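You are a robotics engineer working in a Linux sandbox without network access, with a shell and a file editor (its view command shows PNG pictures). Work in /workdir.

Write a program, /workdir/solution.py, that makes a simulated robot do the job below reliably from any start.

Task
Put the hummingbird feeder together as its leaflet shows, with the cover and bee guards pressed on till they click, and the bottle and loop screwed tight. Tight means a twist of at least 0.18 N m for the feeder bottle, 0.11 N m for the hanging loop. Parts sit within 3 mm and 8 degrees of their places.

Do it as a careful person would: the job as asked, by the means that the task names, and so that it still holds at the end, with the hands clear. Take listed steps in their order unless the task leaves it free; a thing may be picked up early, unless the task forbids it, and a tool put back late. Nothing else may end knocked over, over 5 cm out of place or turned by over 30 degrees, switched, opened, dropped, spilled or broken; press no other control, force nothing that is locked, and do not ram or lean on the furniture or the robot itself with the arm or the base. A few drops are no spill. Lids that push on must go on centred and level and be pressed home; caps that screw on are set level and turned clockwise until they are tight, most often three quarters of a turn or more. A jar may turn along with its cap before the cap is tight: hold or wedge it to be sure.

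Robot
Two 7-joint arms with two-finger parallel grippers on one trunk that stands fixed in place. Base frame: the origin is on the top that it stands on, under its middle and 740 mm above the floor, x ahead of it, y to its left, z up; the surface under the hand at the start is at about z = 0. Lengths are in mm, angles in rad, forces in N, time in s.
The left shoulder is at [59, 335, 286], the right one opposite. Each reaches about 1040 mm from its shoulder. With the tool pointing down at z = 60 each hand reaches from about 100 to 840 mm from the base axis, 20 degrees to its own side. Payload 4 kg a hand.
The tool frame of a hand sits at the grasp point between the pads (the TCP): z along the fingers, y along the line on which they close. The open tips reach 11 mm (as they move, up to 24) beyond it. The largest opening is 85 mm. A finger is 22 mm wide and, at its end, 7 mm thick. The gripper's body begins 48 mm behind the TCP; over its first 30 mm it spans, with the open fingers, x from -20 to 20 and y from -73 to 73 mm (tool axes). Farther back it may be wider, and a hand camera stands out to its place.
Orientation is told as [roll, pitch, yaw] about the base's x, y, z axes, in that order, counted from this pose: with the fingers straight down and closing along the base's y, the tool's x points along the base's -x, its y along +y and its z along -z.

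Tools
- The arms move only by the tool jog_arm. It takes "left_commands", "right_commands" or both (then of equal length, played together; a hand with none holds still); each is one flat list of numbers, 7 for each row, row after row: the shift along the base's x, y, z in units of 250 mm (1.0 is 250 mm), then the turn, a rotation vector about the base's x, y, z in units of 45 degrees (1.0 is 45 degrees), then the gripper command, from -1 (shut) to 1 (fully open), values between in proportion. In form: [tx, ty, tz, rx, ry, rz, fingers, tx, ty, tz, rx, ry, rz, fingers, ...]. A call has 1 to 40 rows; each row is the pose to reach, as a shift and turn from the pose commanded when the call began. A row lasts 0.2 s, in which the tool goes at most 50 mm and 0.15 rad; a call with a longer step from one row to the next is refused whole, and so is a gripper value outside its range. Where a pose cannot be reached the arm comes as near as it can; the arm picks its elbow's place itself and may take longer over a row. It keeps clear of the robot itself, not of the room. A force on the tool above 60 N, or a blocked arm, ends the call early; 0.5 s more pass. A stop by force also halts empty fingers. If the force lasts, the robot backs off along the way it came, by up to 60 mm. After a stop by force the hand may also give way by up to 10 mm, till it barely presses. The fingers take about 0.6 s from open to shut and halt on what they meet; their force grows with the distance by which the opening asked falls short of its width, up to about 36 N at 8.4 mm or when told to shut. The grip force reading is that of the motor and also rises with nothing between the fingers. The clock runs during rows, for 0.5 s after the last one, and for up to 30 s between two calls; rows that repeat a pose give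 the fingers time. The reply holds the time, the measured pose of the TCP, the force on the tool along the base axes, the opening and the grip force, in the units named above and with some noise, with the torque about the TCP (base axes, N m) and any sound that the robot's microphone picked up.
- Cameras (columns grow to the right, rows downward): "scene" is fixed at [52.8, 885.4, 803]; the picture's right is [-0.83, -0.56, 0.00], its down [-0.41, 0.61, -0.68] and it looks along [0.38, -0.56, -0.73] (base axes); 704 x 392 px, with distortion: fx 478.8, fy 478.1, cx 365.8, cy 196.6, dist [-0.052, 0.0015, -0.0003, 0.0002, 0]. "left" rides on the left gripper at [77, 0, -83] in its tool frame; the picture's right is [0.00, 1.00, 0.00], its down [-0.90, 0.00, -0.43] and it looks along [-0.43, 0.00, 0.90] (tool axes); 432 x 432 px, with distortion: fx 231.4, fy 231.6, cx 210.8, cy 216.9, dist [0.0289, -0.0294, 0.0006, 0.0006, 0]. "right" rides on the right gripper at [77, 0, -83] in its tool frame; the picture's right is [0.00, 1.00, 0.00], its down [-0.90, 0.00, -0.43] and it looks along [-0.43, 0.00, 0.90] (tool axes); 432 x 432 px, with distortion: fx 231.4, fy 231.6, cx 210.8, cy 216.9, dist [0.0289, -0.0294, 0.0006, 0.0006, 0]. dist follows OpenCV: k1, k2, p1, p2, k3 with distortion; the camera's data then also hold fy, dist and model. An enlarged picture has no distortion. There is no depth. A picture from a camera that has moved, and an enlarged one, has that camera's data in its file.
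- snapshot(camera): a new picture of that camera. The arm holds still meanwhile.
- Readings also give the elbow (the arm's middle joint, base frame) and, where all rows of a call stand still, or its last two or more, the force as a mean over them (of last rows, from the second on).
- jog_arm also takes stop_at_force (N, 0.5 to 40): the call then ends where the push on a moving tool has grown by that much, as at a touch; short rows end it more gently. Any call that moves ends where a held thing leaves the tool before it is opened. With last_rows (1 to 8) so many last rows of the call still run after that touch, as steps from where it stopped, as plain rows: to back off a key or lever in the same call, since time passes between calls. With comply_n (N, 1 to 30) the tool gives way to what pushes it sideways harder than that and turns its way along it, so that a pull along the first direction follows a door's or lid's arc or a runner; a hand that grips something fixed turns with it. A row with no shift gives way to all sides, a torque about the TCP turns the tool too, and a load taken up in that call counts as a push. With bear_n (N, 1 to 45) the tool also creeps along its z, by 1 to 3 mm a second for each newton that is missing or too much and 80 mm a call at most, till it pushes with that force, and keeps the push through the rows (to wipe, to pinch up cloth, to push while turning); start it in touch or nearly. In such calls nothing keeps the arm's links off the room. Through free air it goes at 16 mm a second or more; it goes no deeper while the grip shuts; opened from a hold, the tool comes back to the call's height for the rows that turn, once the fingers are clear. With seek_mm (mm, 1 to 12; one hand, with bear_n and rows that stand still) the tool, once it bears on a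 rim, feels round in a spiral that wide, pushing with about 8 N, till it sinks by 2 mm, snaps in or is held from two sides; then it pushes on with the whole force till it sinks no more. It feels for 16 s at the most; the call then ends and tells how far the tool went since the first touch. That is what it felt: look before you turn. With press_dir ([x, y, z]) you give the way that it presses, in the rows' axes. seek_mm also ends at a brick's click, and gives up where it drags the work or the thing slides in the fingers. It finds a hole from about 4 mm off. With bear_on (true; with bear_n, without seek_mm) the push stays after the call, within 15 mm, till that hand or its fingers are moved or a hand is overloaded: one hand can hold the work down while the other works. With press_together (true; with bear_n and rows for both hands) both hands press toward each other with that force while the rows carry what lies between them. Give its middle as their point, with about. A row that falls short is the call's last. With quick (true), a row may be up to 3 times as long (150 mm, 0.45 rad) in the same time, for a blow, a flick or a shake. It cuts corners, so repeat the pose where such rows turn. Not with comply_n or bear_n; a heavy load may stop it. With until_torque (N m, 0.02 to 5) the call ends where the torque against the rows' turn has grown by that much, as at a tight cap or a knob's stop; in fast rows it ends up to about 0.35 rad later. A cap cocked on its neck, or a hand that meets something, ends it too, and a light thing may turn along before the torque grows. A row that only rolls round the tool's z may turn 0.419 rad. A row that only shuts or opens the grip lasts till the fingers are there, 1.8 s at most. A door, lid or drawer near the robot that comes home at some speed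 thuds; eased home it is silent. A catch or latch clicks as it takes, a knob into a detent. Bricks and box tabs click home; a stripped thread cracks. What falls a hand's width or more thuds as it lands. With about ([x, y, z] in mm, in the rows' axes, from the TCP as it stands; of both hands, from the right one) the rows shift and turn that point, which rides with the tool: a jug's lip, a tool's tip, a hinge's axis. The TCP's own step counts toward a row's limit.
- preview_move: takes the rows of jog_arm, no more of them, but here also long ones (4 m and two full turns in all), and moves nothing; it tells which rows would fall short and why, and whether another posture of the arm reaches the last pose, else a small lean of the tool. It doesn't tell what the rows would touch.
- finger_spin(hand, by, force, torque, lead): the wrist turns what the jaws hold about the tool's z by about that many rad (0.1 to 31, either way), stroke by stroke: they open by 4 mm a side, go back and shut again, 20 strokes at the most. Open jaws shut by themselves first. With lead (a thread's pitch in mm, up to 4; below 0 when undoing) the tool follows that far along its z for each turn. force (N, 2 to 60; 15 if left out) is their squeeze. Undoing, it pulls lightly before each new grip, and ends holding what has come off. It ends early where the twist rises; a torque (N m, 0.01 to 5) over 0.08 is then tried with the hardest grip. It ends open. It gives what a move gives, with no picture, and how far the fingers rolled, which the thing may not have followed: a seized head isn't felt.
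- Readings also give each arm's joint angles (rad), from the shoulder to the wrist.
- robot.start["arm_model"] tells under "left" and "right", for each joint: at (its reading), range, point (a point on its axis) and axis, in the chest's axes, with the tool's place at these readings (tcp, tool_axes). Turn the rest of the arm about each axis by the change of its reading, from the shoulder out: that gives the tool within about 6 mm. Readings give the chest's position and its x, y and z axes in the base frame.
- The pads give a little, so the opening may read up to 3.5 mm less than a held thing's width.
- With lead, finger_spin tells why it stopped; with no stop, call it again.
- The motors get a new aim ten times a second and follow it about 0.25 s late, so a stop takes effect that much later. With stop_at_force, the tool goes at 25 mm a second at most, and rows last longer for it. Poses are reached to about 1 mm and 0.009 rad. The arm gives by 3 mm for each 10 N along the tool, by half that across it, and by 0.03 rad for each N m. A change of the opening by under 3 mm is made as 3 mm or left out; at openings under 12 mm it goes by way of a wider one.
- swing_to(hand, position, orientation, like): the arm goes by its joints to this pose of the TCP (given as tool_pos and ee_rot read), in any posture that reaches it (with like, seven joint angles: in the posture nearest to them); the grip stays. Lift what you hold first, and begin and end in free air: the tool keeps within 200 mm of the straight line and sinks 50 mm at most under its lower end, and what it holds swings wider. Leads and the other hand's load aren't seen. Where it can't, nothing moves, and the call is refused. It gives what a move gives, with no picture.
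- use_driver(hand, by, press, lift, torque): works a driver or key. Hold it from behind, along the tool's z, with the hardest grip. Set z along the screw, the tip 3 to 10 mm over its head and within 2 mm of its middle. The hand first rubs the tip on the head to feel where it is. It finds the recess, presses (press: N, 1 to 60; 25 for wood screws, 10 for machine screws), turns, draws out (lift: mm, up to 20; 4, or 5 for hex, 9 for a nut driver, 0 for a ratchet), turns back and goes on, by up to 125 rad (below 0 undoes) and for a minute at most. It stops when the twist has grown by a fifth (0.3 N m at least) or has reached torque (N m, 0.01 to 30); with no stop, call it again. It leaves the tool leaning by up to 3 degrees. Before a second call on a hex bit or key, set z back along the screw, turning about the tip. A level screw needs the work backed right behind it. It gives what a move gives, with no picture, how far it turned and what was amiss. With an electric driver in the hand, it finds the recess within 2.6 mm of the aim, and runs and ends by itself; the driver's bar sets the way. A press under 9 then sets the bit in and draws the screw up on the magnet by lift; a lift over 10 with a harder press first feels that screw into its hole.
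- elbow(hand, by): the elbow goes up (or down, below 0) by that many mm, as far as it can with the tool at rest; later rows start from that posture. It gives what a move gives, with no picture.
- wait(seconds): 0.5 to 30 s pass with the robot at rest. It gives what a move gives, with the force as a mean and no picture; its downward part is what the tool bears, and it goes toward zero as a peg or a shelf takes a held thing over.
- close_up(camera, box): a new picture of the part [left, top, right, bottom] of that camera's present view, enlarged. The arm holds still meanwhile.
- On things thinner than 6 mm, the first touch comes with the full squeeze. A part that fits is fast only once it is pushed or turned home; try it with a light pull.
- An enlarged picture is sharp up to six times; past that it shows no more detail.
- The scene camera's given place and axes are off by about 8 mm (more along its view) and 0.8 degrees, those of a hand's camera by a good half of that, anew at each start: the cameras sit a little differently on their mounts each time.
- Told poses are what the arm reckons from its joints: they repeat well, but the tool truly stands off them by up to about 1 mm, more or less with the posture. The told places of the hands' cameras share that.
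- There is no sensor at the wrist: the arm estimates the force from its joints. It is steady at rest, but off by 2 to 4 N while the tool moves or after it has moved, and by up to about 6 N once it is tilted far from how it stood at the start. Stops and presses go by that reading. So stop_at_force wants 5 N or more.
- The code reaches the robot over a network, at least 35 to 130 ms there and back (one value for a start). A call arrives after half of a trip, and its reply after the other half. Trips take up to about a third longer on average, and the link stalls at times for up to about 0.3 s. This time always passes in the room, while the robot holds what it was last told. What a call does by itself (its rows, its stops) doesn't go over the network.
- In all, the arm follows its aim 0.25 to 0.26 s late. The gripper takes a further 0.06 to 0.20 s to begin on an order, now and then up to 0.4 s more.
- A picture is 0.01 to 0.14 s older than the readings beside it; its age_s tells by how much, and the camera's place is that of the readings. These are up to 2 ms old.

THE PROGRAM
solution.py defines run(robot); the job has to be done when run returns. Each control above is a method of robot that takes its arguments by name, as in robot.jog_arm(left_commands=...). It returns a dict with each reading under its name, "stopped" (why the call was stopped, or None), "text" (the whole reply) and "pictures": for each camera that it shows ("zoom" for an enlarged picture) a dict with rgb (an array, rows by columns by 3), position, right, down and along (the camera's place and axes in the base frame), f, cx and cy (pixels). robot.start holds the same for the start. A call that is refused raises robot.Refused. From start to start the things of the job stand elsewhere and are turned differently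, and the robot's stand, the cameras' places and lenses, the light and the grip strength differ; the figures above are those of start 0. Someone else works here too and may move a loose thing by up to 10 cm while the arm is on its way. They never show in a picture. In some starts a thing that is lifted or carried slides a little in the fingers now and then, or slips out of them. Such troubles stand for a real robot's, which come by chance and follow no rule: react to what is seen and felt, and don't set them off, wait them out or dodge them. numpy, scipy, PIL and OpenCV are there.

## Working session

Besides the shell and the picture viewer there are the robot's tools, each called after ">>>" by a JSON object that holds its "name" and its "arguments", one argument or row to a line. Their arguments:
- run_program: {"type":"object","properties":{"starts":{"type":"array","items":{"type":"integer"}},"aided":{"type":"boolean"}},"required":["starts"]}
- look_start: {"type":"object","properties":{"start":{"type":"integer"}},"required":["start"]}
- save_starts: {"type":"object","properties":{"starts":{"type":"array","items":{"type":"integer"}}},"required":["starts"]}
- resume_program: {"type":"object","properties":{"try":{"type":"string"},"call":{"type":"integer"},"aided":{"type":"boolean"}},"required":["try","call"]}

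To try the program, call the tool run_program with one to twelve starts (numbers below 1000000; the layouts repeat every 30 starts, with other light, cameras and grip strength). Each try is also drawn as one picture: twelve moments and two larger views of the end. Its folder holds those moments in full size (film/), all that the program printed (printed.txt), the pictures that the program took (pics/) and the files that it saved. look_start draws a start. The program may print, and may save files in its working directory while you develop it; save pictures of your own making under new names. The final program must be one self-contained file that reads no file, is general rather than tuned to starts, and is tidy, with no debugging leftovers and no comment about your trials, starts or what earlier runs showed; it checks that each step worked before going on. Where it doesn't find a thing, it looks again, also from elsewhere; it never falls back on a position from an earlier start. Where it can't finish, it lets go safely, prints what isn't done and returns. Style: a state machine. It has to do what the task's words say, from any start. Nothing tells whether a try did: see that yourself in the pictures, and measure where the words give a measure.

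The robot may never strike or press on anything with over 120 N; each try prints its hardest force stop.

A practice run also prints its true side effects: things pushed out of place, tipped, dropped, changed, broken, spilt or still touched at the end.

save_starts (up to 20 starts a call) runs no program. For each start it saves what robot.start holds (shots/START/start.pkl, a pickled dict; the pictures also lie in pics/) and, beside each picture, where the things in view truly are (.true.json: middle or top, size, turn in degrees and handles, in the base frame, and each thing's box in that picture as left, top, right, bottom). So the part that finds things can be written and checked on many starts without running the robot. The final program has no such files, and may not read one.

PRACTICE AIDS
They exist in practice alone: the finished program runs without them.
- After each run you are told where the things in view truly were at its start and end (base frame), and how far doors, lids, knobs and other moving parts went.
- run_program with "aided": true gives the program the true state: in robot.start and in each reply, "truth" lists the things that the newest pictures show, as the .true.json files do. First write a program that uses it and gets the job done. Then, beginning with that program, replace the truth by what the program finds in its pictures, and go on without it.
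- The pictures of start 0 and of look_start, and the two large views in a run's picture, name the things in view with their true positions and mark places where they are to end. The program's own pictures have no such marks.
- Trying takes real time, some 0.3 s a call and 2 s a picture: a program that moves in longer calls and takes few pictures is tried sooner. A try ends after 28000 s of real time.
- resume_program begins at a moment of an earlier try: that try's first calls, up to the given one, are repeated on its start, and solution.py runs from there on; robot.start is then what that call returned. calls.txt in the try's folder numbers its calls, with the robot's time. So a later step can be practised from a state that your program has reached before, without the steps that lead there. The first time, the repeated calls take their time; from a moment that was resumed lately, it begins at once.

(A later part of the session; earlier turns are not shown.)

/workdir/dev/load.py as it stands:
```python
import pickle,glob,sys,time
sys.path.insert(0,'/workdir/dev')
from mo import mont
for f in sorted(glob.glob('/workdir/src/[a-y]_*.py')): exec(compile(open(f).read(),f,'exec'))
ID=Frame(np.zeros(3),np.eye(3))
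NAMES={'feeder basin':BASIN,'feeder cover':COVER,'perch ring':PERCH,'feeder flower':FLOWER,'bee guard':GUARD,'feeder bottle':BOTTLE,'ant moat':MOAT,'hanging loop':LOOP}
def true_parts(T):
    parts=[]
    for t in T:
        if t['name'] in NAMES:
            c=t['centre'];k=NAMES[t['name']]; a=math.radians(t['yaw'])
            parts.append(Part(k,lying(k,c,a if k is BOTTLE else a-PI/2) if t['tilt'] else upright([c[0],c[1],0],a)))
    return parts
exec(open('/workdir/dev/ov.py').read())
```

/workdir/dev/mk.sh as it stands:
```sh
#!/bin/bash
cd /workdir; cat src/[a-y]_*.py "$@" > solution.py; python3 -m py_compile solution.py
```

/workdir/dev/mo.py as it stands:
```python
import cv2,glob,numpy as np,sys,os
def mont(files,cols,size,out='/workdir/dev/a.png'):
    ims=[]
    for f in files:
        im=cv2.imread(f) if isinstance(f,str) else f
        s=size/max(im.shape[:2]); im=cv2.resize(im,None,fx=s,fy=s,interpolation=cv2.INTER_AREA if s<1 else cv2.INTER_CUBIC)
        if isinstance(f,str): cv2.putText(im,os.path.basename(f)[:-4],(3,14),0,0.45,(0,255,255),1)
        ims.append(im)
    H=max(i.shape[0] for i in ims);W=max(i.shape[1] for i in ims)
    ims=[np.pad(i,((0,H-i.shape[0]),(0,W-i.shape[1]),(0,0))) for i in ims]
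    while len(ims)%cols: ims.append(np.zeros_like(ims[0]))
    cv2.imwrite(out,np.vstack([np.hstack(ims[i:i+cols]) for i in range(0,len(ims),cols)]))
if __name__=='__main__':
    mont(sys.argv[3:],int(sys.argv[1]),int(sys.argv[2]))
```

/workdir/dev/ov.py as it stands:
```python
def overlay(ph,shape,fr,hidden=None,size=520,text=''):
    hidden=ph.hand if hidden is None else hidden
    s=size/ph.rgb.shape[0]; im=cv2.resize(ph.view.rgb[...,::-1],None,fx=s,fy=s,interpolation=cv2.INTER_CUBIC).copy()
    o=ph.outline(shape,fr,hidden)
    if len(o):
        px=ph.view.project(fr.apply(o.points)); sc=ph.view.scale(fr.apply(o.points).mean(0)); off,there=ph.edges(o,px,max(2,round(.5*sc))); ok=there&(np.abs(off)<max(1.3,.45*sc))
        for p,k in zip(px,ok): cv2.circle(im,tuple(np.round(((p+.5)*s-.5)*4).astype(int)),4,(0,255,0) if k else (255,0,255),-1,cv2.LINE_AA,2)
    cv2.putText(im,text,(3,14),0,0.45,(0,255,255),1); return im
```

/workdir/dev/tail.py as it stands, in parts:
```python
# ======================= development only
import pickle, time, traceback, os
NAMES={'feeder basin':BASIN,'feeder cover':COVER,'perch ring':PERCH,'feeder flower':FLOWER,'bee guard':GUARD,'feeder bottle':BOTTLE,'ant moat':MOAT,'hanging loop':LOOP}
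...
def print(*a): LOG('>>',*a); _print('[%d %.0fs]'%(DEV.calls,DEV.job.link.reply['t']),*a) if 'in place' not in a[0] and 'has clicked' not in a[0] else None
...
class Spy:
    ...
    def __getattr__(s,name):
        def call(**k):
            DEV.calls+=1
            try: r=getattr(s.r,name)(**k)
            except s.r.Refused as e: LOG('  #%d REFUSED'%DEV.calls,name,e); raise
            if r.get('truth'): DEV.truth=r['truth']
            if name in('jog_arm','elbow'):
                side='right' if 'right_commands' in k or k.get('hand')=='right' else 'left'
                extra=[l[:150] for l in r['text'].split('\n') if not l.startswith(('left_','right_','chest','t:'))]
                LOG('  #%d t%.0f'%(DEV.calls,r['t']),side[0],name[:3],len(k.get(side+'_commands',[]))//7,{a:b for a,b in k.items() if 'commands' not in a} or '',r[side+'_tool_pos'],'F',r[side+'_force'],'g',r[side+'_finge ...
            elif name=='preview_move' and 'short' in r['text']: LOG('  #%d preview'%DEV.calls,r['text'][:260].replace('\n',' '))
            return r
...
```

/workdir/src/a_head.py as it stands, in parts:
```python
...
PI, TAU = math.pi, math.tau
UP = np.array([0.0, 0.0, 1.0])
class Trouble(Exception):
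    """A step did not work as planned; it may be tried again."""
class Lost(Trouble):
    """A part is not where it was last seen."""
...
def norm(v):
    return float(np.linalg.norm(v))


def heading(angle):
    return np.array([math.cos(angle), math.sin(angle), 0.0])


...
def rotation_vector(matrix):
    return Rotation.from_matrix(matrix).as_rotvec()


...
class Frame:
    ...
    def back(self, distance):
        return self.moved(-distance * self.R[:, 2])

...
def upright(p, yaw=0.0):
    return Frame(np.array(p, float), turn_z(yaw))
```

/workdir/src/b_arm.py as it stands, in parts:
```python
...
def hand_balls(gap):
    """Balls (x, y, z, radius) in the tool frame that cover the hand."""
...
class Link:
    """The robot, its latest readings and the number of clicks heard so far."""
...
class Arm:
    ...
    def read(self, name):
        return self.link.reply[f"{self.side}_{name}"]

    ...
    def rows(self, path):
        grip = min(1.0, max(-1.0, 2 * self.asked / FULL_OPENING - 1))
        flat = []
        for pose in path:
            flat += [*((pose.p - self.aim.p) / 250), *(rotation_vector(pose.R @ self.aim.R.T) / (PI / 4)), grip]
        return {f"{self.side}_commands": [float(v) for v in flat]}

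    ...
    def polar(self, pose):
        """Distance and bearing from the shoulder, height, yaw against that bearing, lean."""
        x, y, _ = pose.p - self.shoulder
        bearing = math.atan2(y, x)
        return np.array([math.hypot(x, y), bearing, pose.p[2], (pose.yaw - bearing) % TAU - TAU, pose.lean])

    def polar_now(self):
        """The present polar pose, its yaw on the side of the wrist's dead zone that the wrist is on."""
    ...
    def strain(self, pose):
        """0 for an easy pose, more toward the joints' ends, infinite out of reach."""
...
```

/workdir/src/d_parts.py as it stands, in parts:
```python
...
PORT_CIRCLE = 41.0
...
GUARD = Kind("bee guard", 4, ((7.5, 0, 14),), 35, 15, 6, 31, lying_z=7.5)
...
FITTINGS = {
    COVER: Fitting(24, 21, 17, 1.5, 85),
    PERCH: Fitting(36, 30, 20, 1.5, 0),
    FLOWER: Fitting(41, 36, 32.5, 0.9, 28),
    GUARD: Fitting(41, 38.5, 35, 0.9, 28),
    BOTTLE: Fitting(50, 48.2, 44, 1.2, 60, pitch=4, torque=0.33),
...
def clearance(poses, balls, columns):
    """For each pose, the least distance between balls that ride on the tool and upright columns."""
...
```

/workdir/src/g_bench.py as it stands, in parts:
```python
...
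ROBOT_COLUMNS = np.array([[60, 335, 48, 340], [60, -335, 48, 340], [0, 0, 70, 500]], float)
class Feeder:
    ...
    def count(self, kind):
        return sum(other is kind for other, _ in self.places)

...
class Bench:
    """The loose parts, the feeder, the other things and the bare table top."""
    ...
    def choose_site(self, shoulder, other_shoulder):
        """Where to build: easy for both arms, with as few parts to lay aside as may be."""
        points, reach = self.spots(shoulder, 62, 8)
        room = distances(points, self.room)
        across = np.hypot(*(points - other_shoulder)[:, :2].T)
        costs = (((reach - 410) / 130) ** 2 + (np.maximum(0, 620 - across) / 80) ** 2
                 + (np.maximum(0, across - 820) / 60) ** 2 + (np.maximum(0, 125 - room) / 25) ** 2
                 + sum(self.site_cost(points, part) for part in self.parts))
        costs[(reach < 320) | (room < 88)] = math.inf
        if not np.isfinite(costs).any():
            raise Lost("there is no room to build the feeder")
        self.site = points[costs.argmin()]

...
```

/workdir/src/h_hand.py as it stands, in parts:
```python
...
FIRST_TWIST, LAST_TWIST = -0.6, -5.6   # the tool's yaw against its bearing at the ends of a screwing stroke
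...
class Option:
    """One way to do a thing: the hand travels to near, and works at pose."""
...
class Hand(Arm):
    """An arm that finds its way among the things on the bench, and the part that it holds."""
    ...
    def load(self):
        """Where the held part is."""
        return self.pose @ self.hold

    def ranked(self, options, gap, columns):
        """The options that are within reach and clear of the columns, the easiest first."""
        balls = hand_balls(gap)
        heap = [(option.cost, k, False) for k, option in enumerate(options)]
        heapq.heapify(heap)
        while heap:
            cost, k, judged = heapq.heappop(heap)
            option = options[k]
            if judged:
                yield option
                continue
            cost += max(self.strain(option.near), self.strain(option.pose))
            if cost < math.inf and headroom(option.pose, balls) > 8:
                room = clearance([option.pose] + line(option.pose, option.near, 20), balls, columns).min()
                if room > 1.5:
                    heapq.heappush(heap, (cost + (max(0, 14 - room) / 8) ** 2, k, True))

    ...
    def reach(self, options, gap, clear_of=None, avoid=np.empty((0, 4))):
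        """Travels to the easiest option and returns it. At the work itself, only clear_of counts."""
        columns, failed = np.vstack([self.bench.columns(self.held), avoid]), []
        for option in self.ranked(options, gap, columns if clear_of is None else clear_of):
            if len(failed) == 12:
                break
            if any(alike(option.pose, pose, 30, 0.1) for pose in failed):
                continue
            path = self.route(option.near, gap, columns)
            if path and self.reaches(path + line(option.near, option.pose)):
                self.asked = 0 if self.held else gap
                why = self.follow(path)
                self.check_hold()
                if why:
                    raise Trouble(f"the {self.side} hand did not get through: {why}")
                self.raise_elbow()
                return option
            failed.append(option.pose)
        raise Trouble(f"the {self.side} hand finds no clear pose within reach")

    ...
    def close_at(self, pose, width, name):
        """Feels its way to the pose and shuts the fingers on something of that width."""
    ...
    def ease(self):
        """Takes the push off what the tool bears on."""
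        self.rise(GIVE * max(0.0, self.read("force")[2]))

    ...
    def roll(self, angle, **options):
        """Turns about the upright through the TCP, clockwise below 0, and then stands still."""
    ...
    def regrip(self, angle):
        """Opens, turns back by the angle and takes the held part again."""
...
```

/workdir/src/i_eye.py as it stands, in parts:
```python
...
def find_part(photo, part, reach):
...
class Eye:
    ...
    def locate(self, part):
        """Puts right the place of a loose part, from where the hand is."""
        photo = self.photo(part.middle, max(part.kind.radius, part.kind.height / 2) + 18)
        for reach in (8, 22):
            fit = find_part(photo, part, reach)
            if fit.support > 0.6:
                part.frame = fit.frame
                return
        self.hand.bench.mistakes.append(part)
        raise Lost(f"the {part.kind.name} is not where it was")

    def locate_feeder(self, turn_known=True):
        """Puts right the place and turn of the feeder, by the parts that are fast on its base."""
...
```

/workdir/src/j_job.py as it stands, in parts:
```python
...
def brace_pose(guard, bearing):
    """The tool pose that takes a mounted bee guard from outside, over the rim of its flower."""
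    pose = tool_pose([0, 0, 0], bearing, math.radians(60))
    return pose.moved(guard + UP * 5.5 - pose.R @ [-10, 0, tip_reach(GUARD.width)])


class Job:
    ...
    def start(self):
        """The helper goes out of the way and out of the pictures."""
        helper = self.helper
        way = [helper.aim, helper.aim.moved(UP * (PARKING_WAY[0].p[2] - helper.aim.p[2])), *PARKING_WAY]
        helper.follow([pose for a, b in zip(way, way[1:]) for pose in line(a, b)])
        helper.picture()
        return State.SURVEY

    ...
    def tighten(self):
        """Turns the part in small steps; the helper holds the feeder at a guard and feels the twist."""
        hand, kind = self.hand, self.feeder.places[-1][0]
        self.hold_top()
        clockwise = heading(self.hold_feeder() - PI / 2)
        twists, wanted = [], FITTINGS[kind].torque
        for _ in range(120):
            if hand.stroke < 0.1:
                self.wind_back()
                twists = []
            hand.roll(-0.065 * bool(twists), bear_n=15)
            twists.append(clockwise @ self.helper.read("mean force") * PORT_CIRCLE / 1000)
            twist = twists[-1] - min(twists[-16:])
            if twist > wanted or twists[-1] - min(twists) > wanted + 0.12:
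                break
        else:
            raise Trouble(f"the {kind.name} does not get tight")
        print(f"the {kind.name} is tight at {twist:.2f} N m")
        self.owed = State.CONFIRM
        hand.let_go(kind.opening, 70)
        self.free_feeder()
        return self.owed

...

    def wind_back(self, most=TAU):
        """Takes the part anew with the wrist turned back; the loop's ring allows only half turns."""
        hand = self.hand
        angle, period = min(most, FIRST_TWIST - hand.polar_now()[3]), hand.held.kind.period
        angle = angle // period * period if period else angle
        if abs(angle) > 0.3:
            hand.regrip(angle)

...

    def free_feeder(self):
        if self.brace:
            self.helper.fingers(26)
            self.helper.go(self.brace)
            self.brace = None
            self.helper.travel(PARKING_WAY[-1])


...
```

```bash
cd /workdir; f() { sed -E 's/(left|right) joints allow a turn about the tool.s z of: /J/; s/stopped in row ([0-9]+) \((left|right) hand\): the force.*/STOP\1/; s/\{.stop_at_force.: [0-9.]+\}/sf/; s/\{.bear_n.: ([0-9.]+)\}/b\1/' | cut -c1-230; }; sed -n '602,610p;622,641p;679,749p;795,804p' runs/028_start0/log.txt | f | grep -v "^     foot"; sed -n '840,917p' runs/028_start0/log.txt | f | grep -v "^     foot"
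```

```text
== CONFIRM bottle real 816
  #424 t591 l jog 4  [405.8, 389.4, 242.9] F [1.2, 0.0, -1.3] g 76.0 J[4.189, -3.142]
  #425 t594 l elb 0 {'hand': 'left', 'by': 300} [406.1, 389.8, 243.1] F [1.1, 0.4, -1.7] g 76.0 left hand out of reach, approached as far as the arm can: row 1
   reached left [405.5 390.3 208. ] twist -1.86 lean -0 cost 0.0
   fit #426.43 sup 0.06 len 30 reach 6 [413.  390.5   0. ] moved [7.5 0.2 0. ] yaw -2.1 doubt 0.36 0.26 0.008 0.0s
   fit #426.44 sup 0.93 len 406 reach 22 [419.1 387.1   0. ] moved [13.6 -3.2  0. ] yaw -22.4 doubt 0.06 0.06 0.002 0.3s
   feeder [419.1 387.1   0. ] yaw -22.4 T [419.0, 387.0, 34.0] d=[-0.1 -0.1  0.5] yaw -112.0 tilt 0 z [17.0, 50.0]
   last bottle T [419.0, 387.0, 111.0] d=[-0.1 -0.1  0.5] yaw -103.0 tilt 0 z [38.0, 183.0]
>> the bottle is in place
== MOUNT ant moat real 830
  #435 preview left hand would fall short: row 15, 16, 17, 18, 19 (row 15: joint 6, 7 at its end (1 is at the shoulder); short by 2.0 mm and 1.257 rad; another posture of the arm reaches the last pose)
  #436 preview left hand would fall short: row 15, 16, 17, 18, 19 (row 15: joint 6, 7 at its end (1 is at the shoulder); short by 2.0 mm and 1.204 rad; another posture of the arm reaches the last pose)
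  #437 preview left hand would fall short: row 29, 30, 31, 32, 33, 34, 35, 36, 37, 38, 39, 40 (row 29: joint 6, 7 at its end (1 is at the shoulder); short by 1.0 mm and 1.309 rad; another posture of the arm reaches the last pose)
  #438 preview left hand would fall short: row 29, 30, 31, 32, 33, 34, 35, 36, 37, 38 (row 29: joint 6, 7 at its end (1 is at the shoulder); short by 2.0 mm and 1.257 rad; another posture of the arm reaches the last pose)
  #439 preview left hand would fall short: row 30, 31, 32, 33, 34, 35, 36, 37 (row 30: joint 6, 7 at its end (1 is at the shoulder); short by 1.0 mm and 1.187 rad; another posture of the arm reaches the last pose)
  #440 preview left hand would fall short: row 30, 31, 32, 33, 34, 35 (row 30: joint 6, 7 at its end (1 is at the shoulder); short by 1.0 mm and 1.152 rad; another posture of the arm reaches the last pose)
  #441 preview left hand would fall short: row 30, 31, 32, 33 (row 30: joint 6, 7 at its end (1 is at the shoulder); short by 1.0 mm and 1.117 rad; another posture of the arm reaches the last pose)
  #443 t612 l jog 29  [374.5, 392.0, 226.5] F [0.1, 1.5, -0.9] g 52.0 J[2.793, -3.491]
   reached left [418.8 387.1 176.4] twist -3.43 lean 0 cost 0.0
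   fit #444.46 sup 0.99 len 345 reach 14 [419.2 387.2   0. ] moved [0.2 0.1 0. ] yaw -22.4 doubt 0.04 0.03 0.000 0.0s
   feeder [419.2 387.2   0. ] yaw -22.4 T [419.0, 387.0, 34.0] d=[-0.2 -0.2  0.5] yaw -112.0 tilt 0 z [17.0, 50.0]
   held T [374.0, 392.0, 210.0] d=[-0.6 -0.7 -0.2] yaw 78.0 tilt 0 z [199.0, 221.0]
  #445 t614 l jog 4  [419.1, 386.6, 214.4] F [0.1, 0.6, 0.1] g 52.0 J[4.014, -4.712]
  #446 t620 l jog 27 sf [418.9, 386.1, 176.3] F [0.4, 0.7, 1.7] g 52.0 J[4.014, -4.712]
  #447 t621 l jog 2  [418.9, 386.1, 176.3] F [0.6, 0.6, 1.9] g 52.0 J[4.014, -4.712]
  #448 t622 l jog 3  [418.9, 386.1, 176.3] F [0.4, 0.7, -0.4] g 59.6 J[4.014, -4.712]
  #449 t623 l jog 3  [419.2, 386.5, 225.6] F [-0.7, 1.2, -0.5] g 59.6 J[4.014, -4.712]
== CONFIRM ant moat real 859
== MOUNT hanging loop real 895
  #478 t669 l jog 29  [442.7, 368.1, 229.3] F [-0.7, 0.4, -2.0] g 20.0 J[5.411, -1.92]
  #479 t672 l elb 0 {'hand': 'left', 'by': 300} [443.0, 368.2, 229.4] F [0.4, 0.5, -0.5] g 20.0 left hand out of reach, approached as far as the arm can: row 1
   reached left [419.1 386.9 201.7] twist -0.81 lean 0 cost 0.0
   fit #480.50 sup 0.95 len 349 reach 14 [418.7 386.7   0. ] moved [-0.5 -0.2  0. ] yaw -22.2 doubt 0.03 0.03 0.000 0.0s
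   fit #480.51 sup 0.96 len 64 reach 1.5 [418.9 387.2   0. ] moved [0.2 0.5 0. ] yaw -22.2 doubt 0.07 0.06 0.000 0.0s
   feeder [418.9 387.2   0. ] yaw -22.2 T [419.0, 386.0, 34.0] d=[ 0.1 -1.2  0.5] yaw -112.0 tilt 0 z [17.0, 50.0]
   held T [443.0, 368.0, 221.0] d=[ 0.1 -0.9  1.2] yaw 143.0 tilt 0 z [199.0, 242.0]
  #481 t673 l jog 3  [418.7, 386.5, 217.6] F [0.1, -0.4, 1.1] g 20.0 J[5.585, -2.094]
  #482 t676 l jog 8 sf [419.0, 386.9, 207.3] F [-0.3, 0.0, 1.7] g 20.0 J[6.283, -2.094] STOP8
== SCREW hanging loop real 913
  #483 t677 l jog 5 b8 [419.1, 386.9, 207.3] F [-1.9, -0.3, 8.3] g 20.0 J[6.283, -2.094]
  #484 t685 l jog 18 b8 [421.4, 386.3, 205.7] F [0.3, -0.6, 7.0] g 20.0 J[1.92, -6.283]
  #485 t686 l jog 2  [421.2, 386.2, 205.7] F [1.6, -0.1, 4.6] g 20.0 J[1.92, -6.283]
  #486 t688 l jog 3  [421.3, 386.2, 205.7] F [-0.3, -0.7, -1.2] g 38.0 J[1.92, -6.283]
  #487 t689 l jog 2  [419.7, 386.7, 203.7] F [0.1, -1.0, -1.0] g 38.0 J[1.92, -6.283]
  #488 t692 l jog 13  [419.4, 386.7, 203.0] F [0.1, 0.2, -0.4] g 38.0 J[3.665, -3.665]
  #489 t694 l jog 3  [419.5, 386.6, 203.1] F [0.8, -0.3, -0.3] g 20.0 J[3.665, -3.665]
  #490 t700 l jog 13 b8 [421.3, 386.9, 201.7] F [-0.4, -1.8, 9.4] g 20.0 J[0.524, -6.283]
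  #491 t700 l jog 2  [421.1, 386.7, 201.7] F [0.6, -0.7, 2.7] g 20.0 J[0.524, -6.283]
  #492 t702 l jog 3  [419.5, 386.3, 199.7] F [0.4, -0.4, -0.5] g 38.0 J[0.524, -6.283]
  #493 t703 l jog 2  [420.6, 385.8, 202.1] F [0.0, -1.4, -0.9] g 38.0 J[0.524, -6.283]
  #494 t707 l jog 13  [420.7, 386.1, 202.5] F [-0.9, -0.6, -2.7] g 38.0 J[3.665, -3.665]
  #495 t708 l jog 3  [420.7, 386.1, 202.5] F [-1.2, -0.3, -2.7] g 20.0 J[3.665, -3.665]
  #496 t714 l jog 13 b8 [420.7, 386.0, 201.5] F [-2.1, 0.9, 8.5] g 20.0 J[0.524, -6.283]
  #497 t715 l jog 2  [420.6, 386.0, 201.5] F [-0.7, 1.0, 2.0] g 20.0 J[0.524, -6.283]
  #498 t716 l jog 3  [420.8, 386.0, 200.1] F [0.4, 0.3, 0.0] g 38.0 J[0.524, -6.283]
  #499 t717 l jog 2  [420.7, 385.7, 201.8] F [-0.1, 0.5, 0.1] g 38.0 J[0.524, -6.283]
  #500 t721 l jog 13  [420.7, 386.1, 201.3] F [0.3, -0.3, -0.7] g 38.0 J[3.665, -3.665]
  #501 t722 l jog 3  [420.7, 386.1, 201.3] F [0.4, -0.2, -0.5] g 20.0 J[3.665, -3.665]
  #502 t728 l jog 13 b8 [421.0, 386.4, 200.3] F [-1.8, -0.7, 9.4] g 20.0 J[0.524, -6.283]
  #503 t729 l jog 2  [420.9, 386.4, 200.3] F [-0.2, -0.3, 2.6] g 20.0 J[0.524, -6.283]
  #504 t730 l jog 3  [420.8, 386.5, 199.4] F [0.2, 0.1, -0.2] g 38.0 J[0.524, -6.283]
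  #505 t731 l jog 2  [421.0, 386.4, 200.3] F [0.3, 0.2, -0.4] g 38.0 J[0.524, -6.283]
  #506 t735 l jog 13  [420.9, 385.9, 200.4] F [1.2, -1.1, 0.4] g 38.0 J[3.665, -3.665]
  #507 t737 l jog 3  [420.9, 386.0, 200.4] F [0.9, -0.9, 0.5] g 20.0 J[3.665, -3.665]
  #508 t741 l jog 11 b8 [421.6, 387.0, 199.4] F [0.5, 0.7, 8.3] g 20.0 J[1.222, -6.109]
== TIGHTEN hanging loop real 1058
  #509 t742 l jog 2  [421.3, 386.8, 199.5] F [1.8, 0.9, 2.2] g 20.0 J[1.222, -6.109]
  #510 t744 l jog 3  [421.3, 386.7, 198.6] F [0.8, 0.1, -0.3] g 38.0 J[1.222, -6.109]
  #511 t745 l jog 2  [421.2, 386.8, 199.8] F [0.8, 0.5, -0.5] g 38.0 J[1.222, -6.109]
  #512 t748 l jog 13  [421.6, 386.5, 199.3] F [-0.3, -0.9, -1.0] g 38.0 J[4.363, -2.967]
  #513 t750 l jog 3  [421.5, 386.6, 199.3] F [-0.5, -0.9, -1.1] g 20.0 J[4.363, -2.967]
   fit #514.52 sup 0.94 len 407 reach 6 [421.3 387.5   0. ] moved [-0.   0.2  0. ] yaw -29.1 doubt 0.06 0.06 0.002 0.3s
   feeder [421.3 387.5   0. ] yaw -29.1 T [422.0, 387.0, 34.0] d=[ 0.7 -0.5  0.5] yaw -119.0 tilt 0 z [17.0, 50.0]
   held T [422.0, 387.0, 193.0] d=[ 0.7 -0.3  1.3] yaw -92.0 tilt 0 z [172.0, 215.0]
  #515 t752 l jog 4 b8 [421.3, 386.6, 199.0] F [-1.7, -1.9, 6.5] g 20.0 J[3.84, -3.316]
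   fit #516.53 sup 0.92 len 424 reach 6 [421.2 387.6   0. ] moved [0.1 0.3 0. ] yaw -29.2 doubt 0.06 0.05 0.002 0.3s
   feeder [421.2 387.6   0. ] yaw -29.2 T [422.0, 387.0, 34.0] d=[ 0.8 -0.6  0.5] yaw -119.0 tilt 0 z [17.0, 50.0]
   held T [422.0, 387.0, 193.0] d=[ 0.9 -0.3  1.6] yaw -115.0 tilt 0 z [172.0, 214.0]
  #517 t754 l jog 4 b8 [421.4, 386.9, 198.8] F [-2.2, 0.0, 7.2] g 20.0 J[3.491, -3.84]
   fit #518.54 sup 0.89 len 404 reach 6 [421.3 388.    0. ] moved [0.1 0.4 0. ] yaw -29.6 doubt 0.06 0.05 0.002 0.3s
   feeder [421.3 388.    0. ] yaw -29.6 T [422.0, 387.0, 34.0] d=[ 0.7 -1.   0.5] yaw -120.0 tilt 0 z [17.0, 50.0]
   held T [422.0, 387.0, 193.0] d=[ 0.8 -0.7  1.8] yaw -138.0 tilt 0 z [171.0, 214.0]
  #519 t756 l jog 4 b8 [421.8, 387.1, 198.7] F [-1.7, 2.1, 6.2] g 20.0 J[3.142, -4.189]
   fit #520.55 sup 0.92 len 383 reach 6 [422.1 388.1   0. ] moved [0.5 0.3 0. ] yaw -30.3 doubt 0.05 0.06 0.003 0.3s
   feeder [422.1 388.1   0. ] yaw -30.3 T [422.0, 387.0, 34.0] d=[-0.1 -1.1  0.5] yaw -120.0 tilt 0 z [17.0, 50.0]
   held T [422.0, 387.0, 193.0] d=[ 0.4 -0.9  1.9] yaw -161.0 tilt 0 z [171.0, 214.0]
  #521 t758 l jog 4 b8 [422.1, 387.4, 198.7] F [-0.8, 1.7, 6.9] g 20.0 J[2.793, -4.538]
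>> tighten: the right hand cannot get at the feeder
== TIGHTEN hanging loop real 1164
  #548 t793 l jog 20  [422.9, 387.2, 265.1] F [0.6, 0.1, 0.4] g 38.0 J[3.491, -3.84]
   reached left [423.1 388.4 201.8] twist -2.62 lean -0 cost 0.0
   fit #549.62 sup 0.77 len 76 reach 8 [422.2 388.9 171. ] moved [-0.9  0.5  0. ] yaw -2.6 doubt 0.05 0.08 0.008 0.1s
   located hanging loop [422.2 388.9 192. ] yaw -3 T [423.0, 388.0, 192.0] d=[ 0.8 -0.9  0. ] yaw 86.0 tilt 0 z [171.0, 214.0]
  #551 t797 l jog 18  [422.2, 388.0, 265.5] F [-0.7, -1.3, -1.6] g 38.0 J[1.222, -6.109]
   reached left [422.2 388.9 201.8] twist -4.92 lean -0 cost 2.0
   fit #552.63 sup 0.60 len 58 reach 8 [422.5 389.1 171. ] moved [0.3 0.2 0. ] yaw -3.5 doubt 0.06 0.08 0.012 0.1s
   fit #552.64 sup 0.41 len 39 reach 22 [410.1 380.9 171. ] moved [-12.1  -8.    0. ] yaw 148.4 doubt 0.08 0.12 0.014 0.1s
>> tighten: the hanging loop is not where it was
  #600 t863 l jog 15 sf [422.9, 388.5, 201.8] F [1.1, -0.8, 0.8] g 38.0 J[1.396, -6.109]
  #601 t865 l jog 3  [422.8, 388.5, 201.8] F [1.0, -0.7, 0.9] g 20.0 J[1.396, -6.109]
  #602 t866 l jog 2  [422.8, 388.5, 201.8] F [0.8, -0.7, 1.0] g 20.0 J[1.396, -6.109]
  #603 t868 l jog 3  [422.8, 388.5, 201.8] F [1.2, -0.7, 0.7] g 38.0 J[1.396, -6.109]
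  #604 t869 l jog 2  [422.8, 388.5, 201.8] F [1.1, -0.7, 0.8] g 38.0 J[1.396, -6.109]
  #605 t872 l jog 13  [422.9, 388.4, 201.4] F [0.5, 0.4, -1.0] g 38.0 J[4.363, -2.967]
  #606 t874 l jog 3  [422.9, 388.4, 201.5] F [0.1, 0.3, -0.9] g 20.0 J[4.363, -2.967]
   fit #607.67 sup 0.93 len 421 reach 6 [422.5 389.    0. ] moved [-0.3 -0.1  0. ] yaw -72.4 doubt 0.06 0.06 0.002 0.4s
   feeder [422.5 389.    0. ] yaw -72.4 T [423.0, 388.0, 34.0] d=[ 0.5 -1.   0.5] yaw -162.0 tilt 0 z [17.0, 50.0]
   held T [423.0, 388.0, 192.0] d=[ 0.2 -1.1 -0. ] yaw 86.0 tilt 0 z [171.0, 214.0]
  #608 t876 l jog 4 b8 [423.8, 388.9, 201.5] F [0.9, -0.2, 8.6] g 20.0 J[3.84, -3.491]
   fit #609.68 sup 0.91 len 412 reach 6 [423.5 389.6   0. ] moved [-0.1  0.   0. ] yaw -94.1 doubt 0.06 0.05 0.002 0.3s
   feeder [423.5 389.6   0. ] yaw -94.1 T [424.0, 389.0, 34.0] d=[ 0.5 -0.6  0.5] yaw 176.0 tilt 0 z [17.0, 50.0]
   held T [424.0, 389.0, 192.0] d=[ 0.3 -0.6 -0. ] yaw 64.0 tilt 0 z [171.0, 214.0]
  #611 t885 r jog 40  [413.9, 238.3, 117.4] F [-2.1, -1.0, 2.5] g 25.6 J[6.283, -1.745]
  #612 t886 r jog 1  [412.8, 239.0, 116.8] F [-2.4, -0.9, 1.9] g 25.6 J[6.283, -1.92]
   reached right [419.4 332.6  61.4] twist -2.72 lean 60 cost 0.0
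  #613 t887 r jog 3  [416.2, 297.0, 82.9] F [-1.9, -1.5, 2.6] g 25.6 Rm None J[6.283, -1.92]
  #614 t890 r jog 15 sf [420.9, 333.3, 60.9] F [-1.7, -3.2, 4.2] g 25.6 Rm None J[6.283, -1.92]
  #615 t892 r jog 3  [420.4, 333.4, 61.2] F [-2.0, -3.0, 4.7] g 14.8 Rm [-1.83, -3.02, 4.64] J[6.283, -1.92]
  #616 t893 l jog 2 b15 [424.2, 389.0, 201.5] F [-1.9, -0.3, 16.6] g 20.0 Rm [-1.92, -2.8, 4.67] J[3.84, -3.491]
  #617 t894 l jog 3 b15 [424.7, 389.0, 201.2] F [-0.2, 0.6, 15.9] g 20.0 Rm [-2.25, -2.25, 4.66] J[3.84, -3.491]
  #618 t895 l jog 3 b15 [424.7, 389.2, 200.9] F [0.7, 0.3, 15.9] g 20.0 Rm [-2.61, -2.04, 4.65] J[3.84, -3.491]
  #619 t896 l jog 3 b15 [424.8, 389.1, 200.7] F [-1.0, 0.6, 15.9] g 19.6 Rm [-2.75, -1.94, 4.71] J[3.665, -3.665]
  #620 t897 l jog 3 b15 [424.8, 389.0, 200.4] F [-0.6, 0.3, 14.2] g 19.6 Rm [-2.81, -1.89, 4.71] J[3.665, -3.665]
  #621 t898 l jog 3 b15 [424.7, 389.0, 199.8] F [0.5, 0.2, 13.4] g 19.6 Rm [-2.79, -1.88, 4.7] J[3.665, -3.665]
  #622 t900 l jog 3 b15 [424.8, 389.0, 199.4] F [0.6, 1.2, 13.6] g 19.6 Rm [-2.77, -1.87, 4.69] J[3.491, -3.84]
  #623 t901 l jog 3 b15 [424.8, 389.1, 199.3] F [0.4, -0.9, 13.6] g 19.6 Rm [-2.74, -1.92, 4.67] J[3.491, -3.84]
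  #624 t902 l jog 3 b15 [425.1, 389.1, 199.2] F [0.4, -2.2, 15.8] g 19.6 Rm [-3.63, -2.27, 4.35] J[3.491, -4.014]
  #625 t903 l jog 3 b15 [425.2, 389.1, 199.1] F [0.5, -1.4, 15.2] g 19.6 Rm [-4.13, -2.42, 4.11] J[3.316, -4.014]
  #626 t904 l jog 3 b15 [425.5, 389.1, 199.0] F [0.3, -1.7, 14.6] g 19.6 Rm [-4.76, -2.87, 4.22] J[3.316, -4.014]
  #627 t905 l jog 3 b15 [425.6, 388.9, 198.8] F [0.1, -1.1, 15.3] g 19.6 Rm [-5.13, -3.19, 4.37] J[3.142, -4.189]
  #628 t906 l jog 3 b15 [425.7, 388.8, 198.5] F [0.0, -1.4, 15.8] g 19.6 Rm [-5.48, -3.48, 4.55] J[3.142, -4.189]
  #629 t908 l jog 3 b15 [425.7, 388.9, 198.1] F [1.7, -0.8, 14.8] g 19.6 Rm [-5.57, -3.42, 4.52] J[3.142, -4.189]
  #630 t909 l jog 3 b15 [425.7, 388.8, 197.8] F [1.6, -1.5, 14.7] g 19.6 Rm [-5.68, -3.57, 4.57] J[2.967, -4.363]
  #631 t910 l jog 3 b15 [426.7, 388.4, 197.9] F [2.9, -0.9, 14.0] g 19.6 Rm [-6.02, -3.74, 4.63] J[2.967, -4.363]
  #632 t911 l jog 3 b15 [427.1, 388.4, 197.8] F [4.2, -2.1, 16.4] g 19.6 Rm [-6.91, -3.8, 4.46] J[2.967, -4.538]
  #633 t912 l jog 3 b15 [427.4, 388.0, 197.8] F [5.5, -2.5, 13.6] g 20.0 Rm [-7.6, -4.48, 5.39] J[2.793, -4.538]
  #634 t913 l jog 3 b15 [427.3, 388.2, 197.7] F [4.8, -3.1, 13.8] g 20.0 Rm [-8.24, -4.44, 5.5] J[2.793, -4.538]
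  #635 t914 l jog 3 b15 [427.4, 388.4, 197.6] F [5.1, -3.3, 15.9] g 20.0 Rm [-9.06, -3.55, 4.68] J[2.793, -4.712]
>> the hanging loop is tight at 0.25 N m
  #636 t916 l jog 2  [426.7, 388.9, 198.1] F [6.3, -1.3, 4.3] g 20.0 Rm None J[2.618, -4.712]
  #637 t918 l jog 3  [429.8, 388.4, 198.6] F [-0.1, 0.4, -0.6] g 38.0 Rm [-1.65, -1.14, 3.96] J[2.793, -4.538]
  #638 t919 l jog 3  [422.6, 388.8, 264.4] F [0.3, 0.5, -1.0] g 38.0 Rm None J[2.618, -4.538]
  #639 t921 r jog 3  [420.3, 333.5, 61.0] F [-1.0, -1.0, 3.3] g 26.0 Rm [-0.84, -0.93, 3.39] J[6.283, -1.92]
  #640 t922 r jog 4  [412.5, 238.5, 116.4] F [1.1, -1.8, 2.4] g 26.0 Rm None J[6.283, -1.92]
  #642 t931 r jog 40  [249.9, -649.2, 430.1] F [-1.3, 0.8, 0.5] g 85.2 J[6.283, -0.349]
  #643 t932 r jog 1  [250.1, -649.2, 430.0] F [-1.5, 0.3, 0.0] g 85.2 J[6.283, -0.349]
   reached right [ 250. -650.  430.] twist -0.57 lean -0 cost 0.0
== CONFIRM hanging loop real 1412
  #645 t933 l jog 4  [424.0, 389.3, 272.9] F [0.5, -0.7, -1.6] g 40.8 J[2.618, -4.538]
   reached left [423.5 389.6 238. ] twist -3.44 lean -0 cost 0.0
   fit #646.69 sup 0.15 len 72 reach 6 [424.5 389.8   0. ] moved [1.  0.2 0. ] yaw -94.8 doubt 0.23 0.15 0.006 0.0s
   fit #646.70 sup 0.92 len 412 reach 22 [434.4 387.5   0. ] moved [10.9 -2.1  0. ] yaw -108.7 doubt 0.05 0.06 0.002 0.4s
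   feeder [434.4 387.5   0. ] yaw -108.7 T [435.0, 387.0, 34.0] d=[ 0.6 -0.5  0.5] yaw 161.0 tilt 0 z [17.0, 50.0]
   last hanging loop T [435.0, 387.0, 192.0] d=[ 0.6 -0.5  0. ] yaw 34.0 tilt 0 z [171.0, 214.0]
>> the hanging loop is in place
```

```bash
cd /workdir; cat > dev/t9.py <<'E'
exec(open('/workdir/dev/load.py').read())
class R: pass
r=R(); r.start=pickle.load(open('shots/0/start.pkl','rb'))
link=Link(r); b=Bench(); H=Hand(link,'right',b); L=Hand(link,'left',b)
print(H.shoulder,L.shoulder)
for y in range(450,-101,-50):
    row=[]
    for x in (300,350,400,450,500):
        s=''
        for a in np.radians(np.arange(-180,1,10)):
            p=brace_pose(np.array([x,y,35.])+41*heading(a),a); st=max(H.strain(p),H.strain(p.back(110)))
            c=clearance([p,p.back(110)],hand_balls(26),ROBOT_COLUMNS).min()
            s+='.' if st==math.inf else 'x' if c<20 else '#' if st<0.3 else '+' if st<1.5 else '-'
        row.append(s+' %3d/%3d'%(math.hypot(x-59,y-335),math.hypot(x-59,y+335)))
    print('%4d'%y,' | '.join(row))
E
python3 dev/t9.py; grep -n "" runs/028_start0/log.txt | sed -n '70,84p' | cut -c1-100
```

```text
[  59.9 -329.9  285.8] [ 59.9 330.1 285.8]
 450 ..xxxxx---+###..... 267/821 | ..xxxx---+###...... 312/837 | ..xx+----+##+...... 359/855 | ..xx+---+###....... 407/876 | ..x#+---+##........ 455/900
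 400 .xxxxxx---+###..... 249/773 | .xxxxxx--+####..... 298/790 | .xxxxx---+###...... 347/810 | .xx#+----+##+...... 396/832 | .xx#+---+###....... 445/857
 350 xxxxxxx---+####.... 241/726 | xxxxxxx---+###..... 291/744 | xxxxxx---+###+..... 341/765 | xxx+x----+###...... 391/788 | xx#+----+###....... 441/814
 300 xxxxxxx---++###.... 243/679 | xx#xxx----+###+.... 293/698 | xx#xxx---+####..... 342/720 | xx#xx----+###...... 392/745 | xx#+----+###+...... 442/773
 250 xxxxxx...--+###+... 255/632 | x#xxxx..--+####.... 303/653 | x#xxx-.--++###..... 351/677 | x#xxx----+###+..... 400/703 | x#xx----+####...... 449/732
 200 ##xxx....--+###+... 276/586 | #xxxx....-++###.... 320/609 | #xxxx...--+###+.... 366/634 | #xxx-..--+####..... 413/662 | ##xx----+####...... 461/693
 150 #xxx......-++###... 303/541 | #xxx.....-++###-... 344/565 | #xxx....--+###+.... 387/592 | #xxx...--+####..... 432/622 | #xx-..--++###...... 478/655
 100 xxxx......-+++##... 336/497 | xxx......-+++##+... 374/523 | xxx.....--++##+.... 414/552 | xxx.....-++###..... 456/584 | xxx....-++###-..... 499/619
  50 xxx.......-++++#+.. 373/454 | xxx......--++##+... 407/482 | xx......--++##+.... 444/514 | xx......-++###..... 483/548 | xx.....-++###-..... 525/585
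   0 xx........+-+++++.. 412/412 | xx.......--+++#+... 443/443 | xx......--++##+.... 478/478 | xx.....--++##+..... 514/514 | xx.....-++###-..... 553/553
 -50 x........-+-+++++.. 454/373 | x........+-+++++... 482/407 | x.......--+++#+.... 514/444 | x......--++##+..... 548/483 | x......-++###...... 585/525
-100 x........---++++-.. 497/336 | ........--++++++... 523/374 | ........+-+++++.... 552/414 | .......--+++#+..... 584/456 | ......--++##+...... 619/499
70:   map basin [286. 342.  12.] 
71:   map cover [196.  482.   16.5] 
72:   map perch ring [262. 168.  12.] 
73:   map flower [408. 286.   5.] 
74:   map flower [350. 488.   5.] 
75:   map flower [542. 130.   5.] 
76:   map flower [520.  34.   5.] 
77:   map bee guard [406. 542.   7.] 
78:   map bee guard [382. 170.   7.] 
79:   map bee guard [496. 332.   7.] 
80:   map bee guard [406. 386.   7.] 
81:   map bottle [402. 630.  28.] lying 24
82:   map ant moat [480. 520.  11.] 
83:   map hanging loop [460. 222.  10.] lying -84
84:== CHOOSE None real 151
```

```bash
cd /workdir; cat > dev/sub.py <<'E'
def sub(f,a,b):
    f=f if '/' in f else __import__('glob').glob('/workdir/src/%s_*.py'%f)[0]
    s=open(f).read(); assert s.count(a)==1,(f,a,s.count(a)); open(f,'w').write(s.replace(a,b))
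def between(f,a,b,new):
    f=f if '/' in f else __import__('glob').glob('/workdir/src/%s_*.py'%f)[0]
    s=open(f).read(); assert s.count(a)==1,(f,a,s.count(a)); i=s.index(a); j=s.index(b,i) if b else len(s); open(f,'w').write(s[:i]+new+s[j:])
E
python3 - <<'E'
exec(open('dev/sub.py').read())
sub('b','''        flat = []
        for pose in path:
            flat += [*((pose.p - self.aim.p) / 250), *(rotation_vector(pose.R @ self.aim.R.T) / (PI / 4)), grip]
''','''        flat, last = [], np.zeros(3)
        for pose in path:
            turn = rotation_vector(pose.R @ self.aim.R.T)
            last = turn * (1 - TAU / norm(turn)) if norm(turn - last) > PI else turn
            flat += [*((pose.p - self.aim.p) / 250), *(last / (PI / 4)), grip]
''')
sub('h','''        balls = hand_balls(gap)
        heap = [(option.cost, k, False) for k, option in enumerate(options)]
''','''        balls, twist = hand_balls(gap), self.polar_now()[3]
        heap = [(option.cost + 0.05 * abs(self.polar(option.pose)[3] - twist), k, False) for k, option in enumerate(options)]
''')
sub('h','''                yield option
''','''                yield cost, option
''')
sub('h','for option in self.ranked(','for _, option in self.ranked(')
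sub('h','"""The options that are within reach and clear of the columns, the easiest first."""','"""The options that are within reach and clear of the columns as (cost, option), the easiest first."""')
sub('i','''        for reach in (8, 22):
            fit = find_part(photo, part, reach)
            if fit.support > 0.6:
                part.frame = fit.frame
                return
        self.hand.bench.mistakes.append(part)
        raise Lost(f"the {part.kind.name} is not where it was")
''','''        fit = find_part(photo, part, 8)
        if fit.support < 0.75:
            fit = max(fit, find_part(photo, part, 22), key=lambda fit: fit.support)
        if fit.support < 0.52:
            self.hand.bench.mistakes.append(part)
            raise Lost(f"the {part.kind.name} is not where it was")
        part.frame = fit.frame
''')
sub('g','(np.maximum(0, 125 - room) / 25) ** 2','(np.maximum(0, 140 - room) / 25) ** 2')
sub('g','(room < 88)','(room < 100)')
sub('g','(np.maximum(0, across - 820) / 60) ** 2','(np.maximum(0, across - 780) / 80) ** 2')
sub('g','(np.maximum(0, 620 - across) / 80) ** 2','(np.maximum(0, 590 - across) / 80) ** 2')
between('j','        clockwise = heading(self.hold_feeder()','        print(f"the {kind.name} is tight','''        clockwise = heading(self.hold_feeder() - PI / 2)

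        def turn(angle, **options):
            hand.roll(angle, **options)
            return clockwise @ self.helper.read("mean force") * PORT_CIRCLE / 1000

        twists, wanted = [turn(0, bear_n=15)], FITTINGS[kind].torque
        while twists[-1] - min(twists[-16:]) < wanted and twists[-1] - min(twists) < wanted + 0.12:
            if len(twists) > 60 or hand.stroke < 0.1:
                raise Trouble(f"the {kind.name} is not tight yet")
            twists.append(turn(-0.065, bear_n=15))
        twist = twists[-1] - min(twists[-16:])
        hand.ease()
        for _ in range(5):
            if turn(0.07) < twists[-1] - 0.7 * twist:
                break
''')
between('j','    def wind_back(self','    def free_feeder','''    def wind_back(self):
        """Takes the part anew with the wrist turned back; the loop's ring allows only half turns."""
        angle, period = FIRST_TWIST - self.hand.polar_now()[3], self.hand.held.kind.period
        angle = angle // period * period if period else angle
        if angle > 0.3:
            self.hand.regrip(angle)

    def hold_feeder(self):
        """The helper takes a bee guard, which is first turned its way; tells the guard's bearing."""
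        hand, helper, feeder = self.hand, self.helper, self.feeder
        columns, spins = self.bench.columns(feeder=False), np.arange(12) * PI / 24
        for attempt in range(6):
            if hand.stroke < 2.8:
                self.wind_back()
            feeder.frame = upright(hand.load.p * [1, 1, 0], feeder.frame.yaw)
            self.eye.locate_feeder(turn_known=False)
            costs = [next(helper.ranked(self.braces(spin), 26, columns), [math.inf])[0] + 0.7 * (spin > 0) + 0.2 * spin
                     for spin in spins]
            spin = spins[np.argmin(costs)]
            if spin == 0 or attempt > 2:
                try:
                    option = helper.reach(self.braces(0), 26, columns, [[*feeder.frame.p[:2], 100, 700]])
                except Trouble:
                    spin = spin or 0.3
                else:
                    self.brace = option.near
                    helper.close_at(option.pose, GUARD.width, GUARD.name)
                    return option.detail
            hand.roll(-spin, bear_n=8)
        raise Trouble("the right hand cannot get at the feeder")

    def braces(self, spin):
        """The helper's options to take a guard once the feeder has turned clockwise by spin."""
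        frame, options = self.feeder.frame, []
        for bearing in frame.yaw - spin + np.arange(4) * PI / 2:
            pose = brace_pose(frame.p + PORT_CIRCLE * heading(bearing) + UP * GUARD.seat, bearing)
            crowding = max(0.0, -math.cos(bearing - self.hand.polar(frame)[1]))
            options.append(Option(3 * crowding, pose.back(110), pose, bearing))
        return options

''')
sub('dev/tail.py',"""extra=[l[:150] for l in r['text'].split('\\n') if not l.startswith(('left_','right_','chest','t:'))]""","""extra=[re.sub(r'stopped in row (\\d+) .\\w+ hand.: the force.*',r'STOP\\1',l)[:170] for l in r['text'].split('\\n') if not l.startswith(('left_','right_','chest','t:')) and 'joints allow' not in l and 'approached as far' not in l or 'approached as far' in l and name!='elbow']""")
sub('dev/tail.py',"import pickle, time,","import re, pickle, time,")
sub('dev/tail.py',"""{a:b for a,b in k.items() if 'commands' not in a} or ''""","""''.join('%s%s'%(a[:2],b) for a,b in k.items() if 'commands' not in a and name!='elbow')""")
E
dev/mk.sh dev/tail.py
```

```text
(no output)
```

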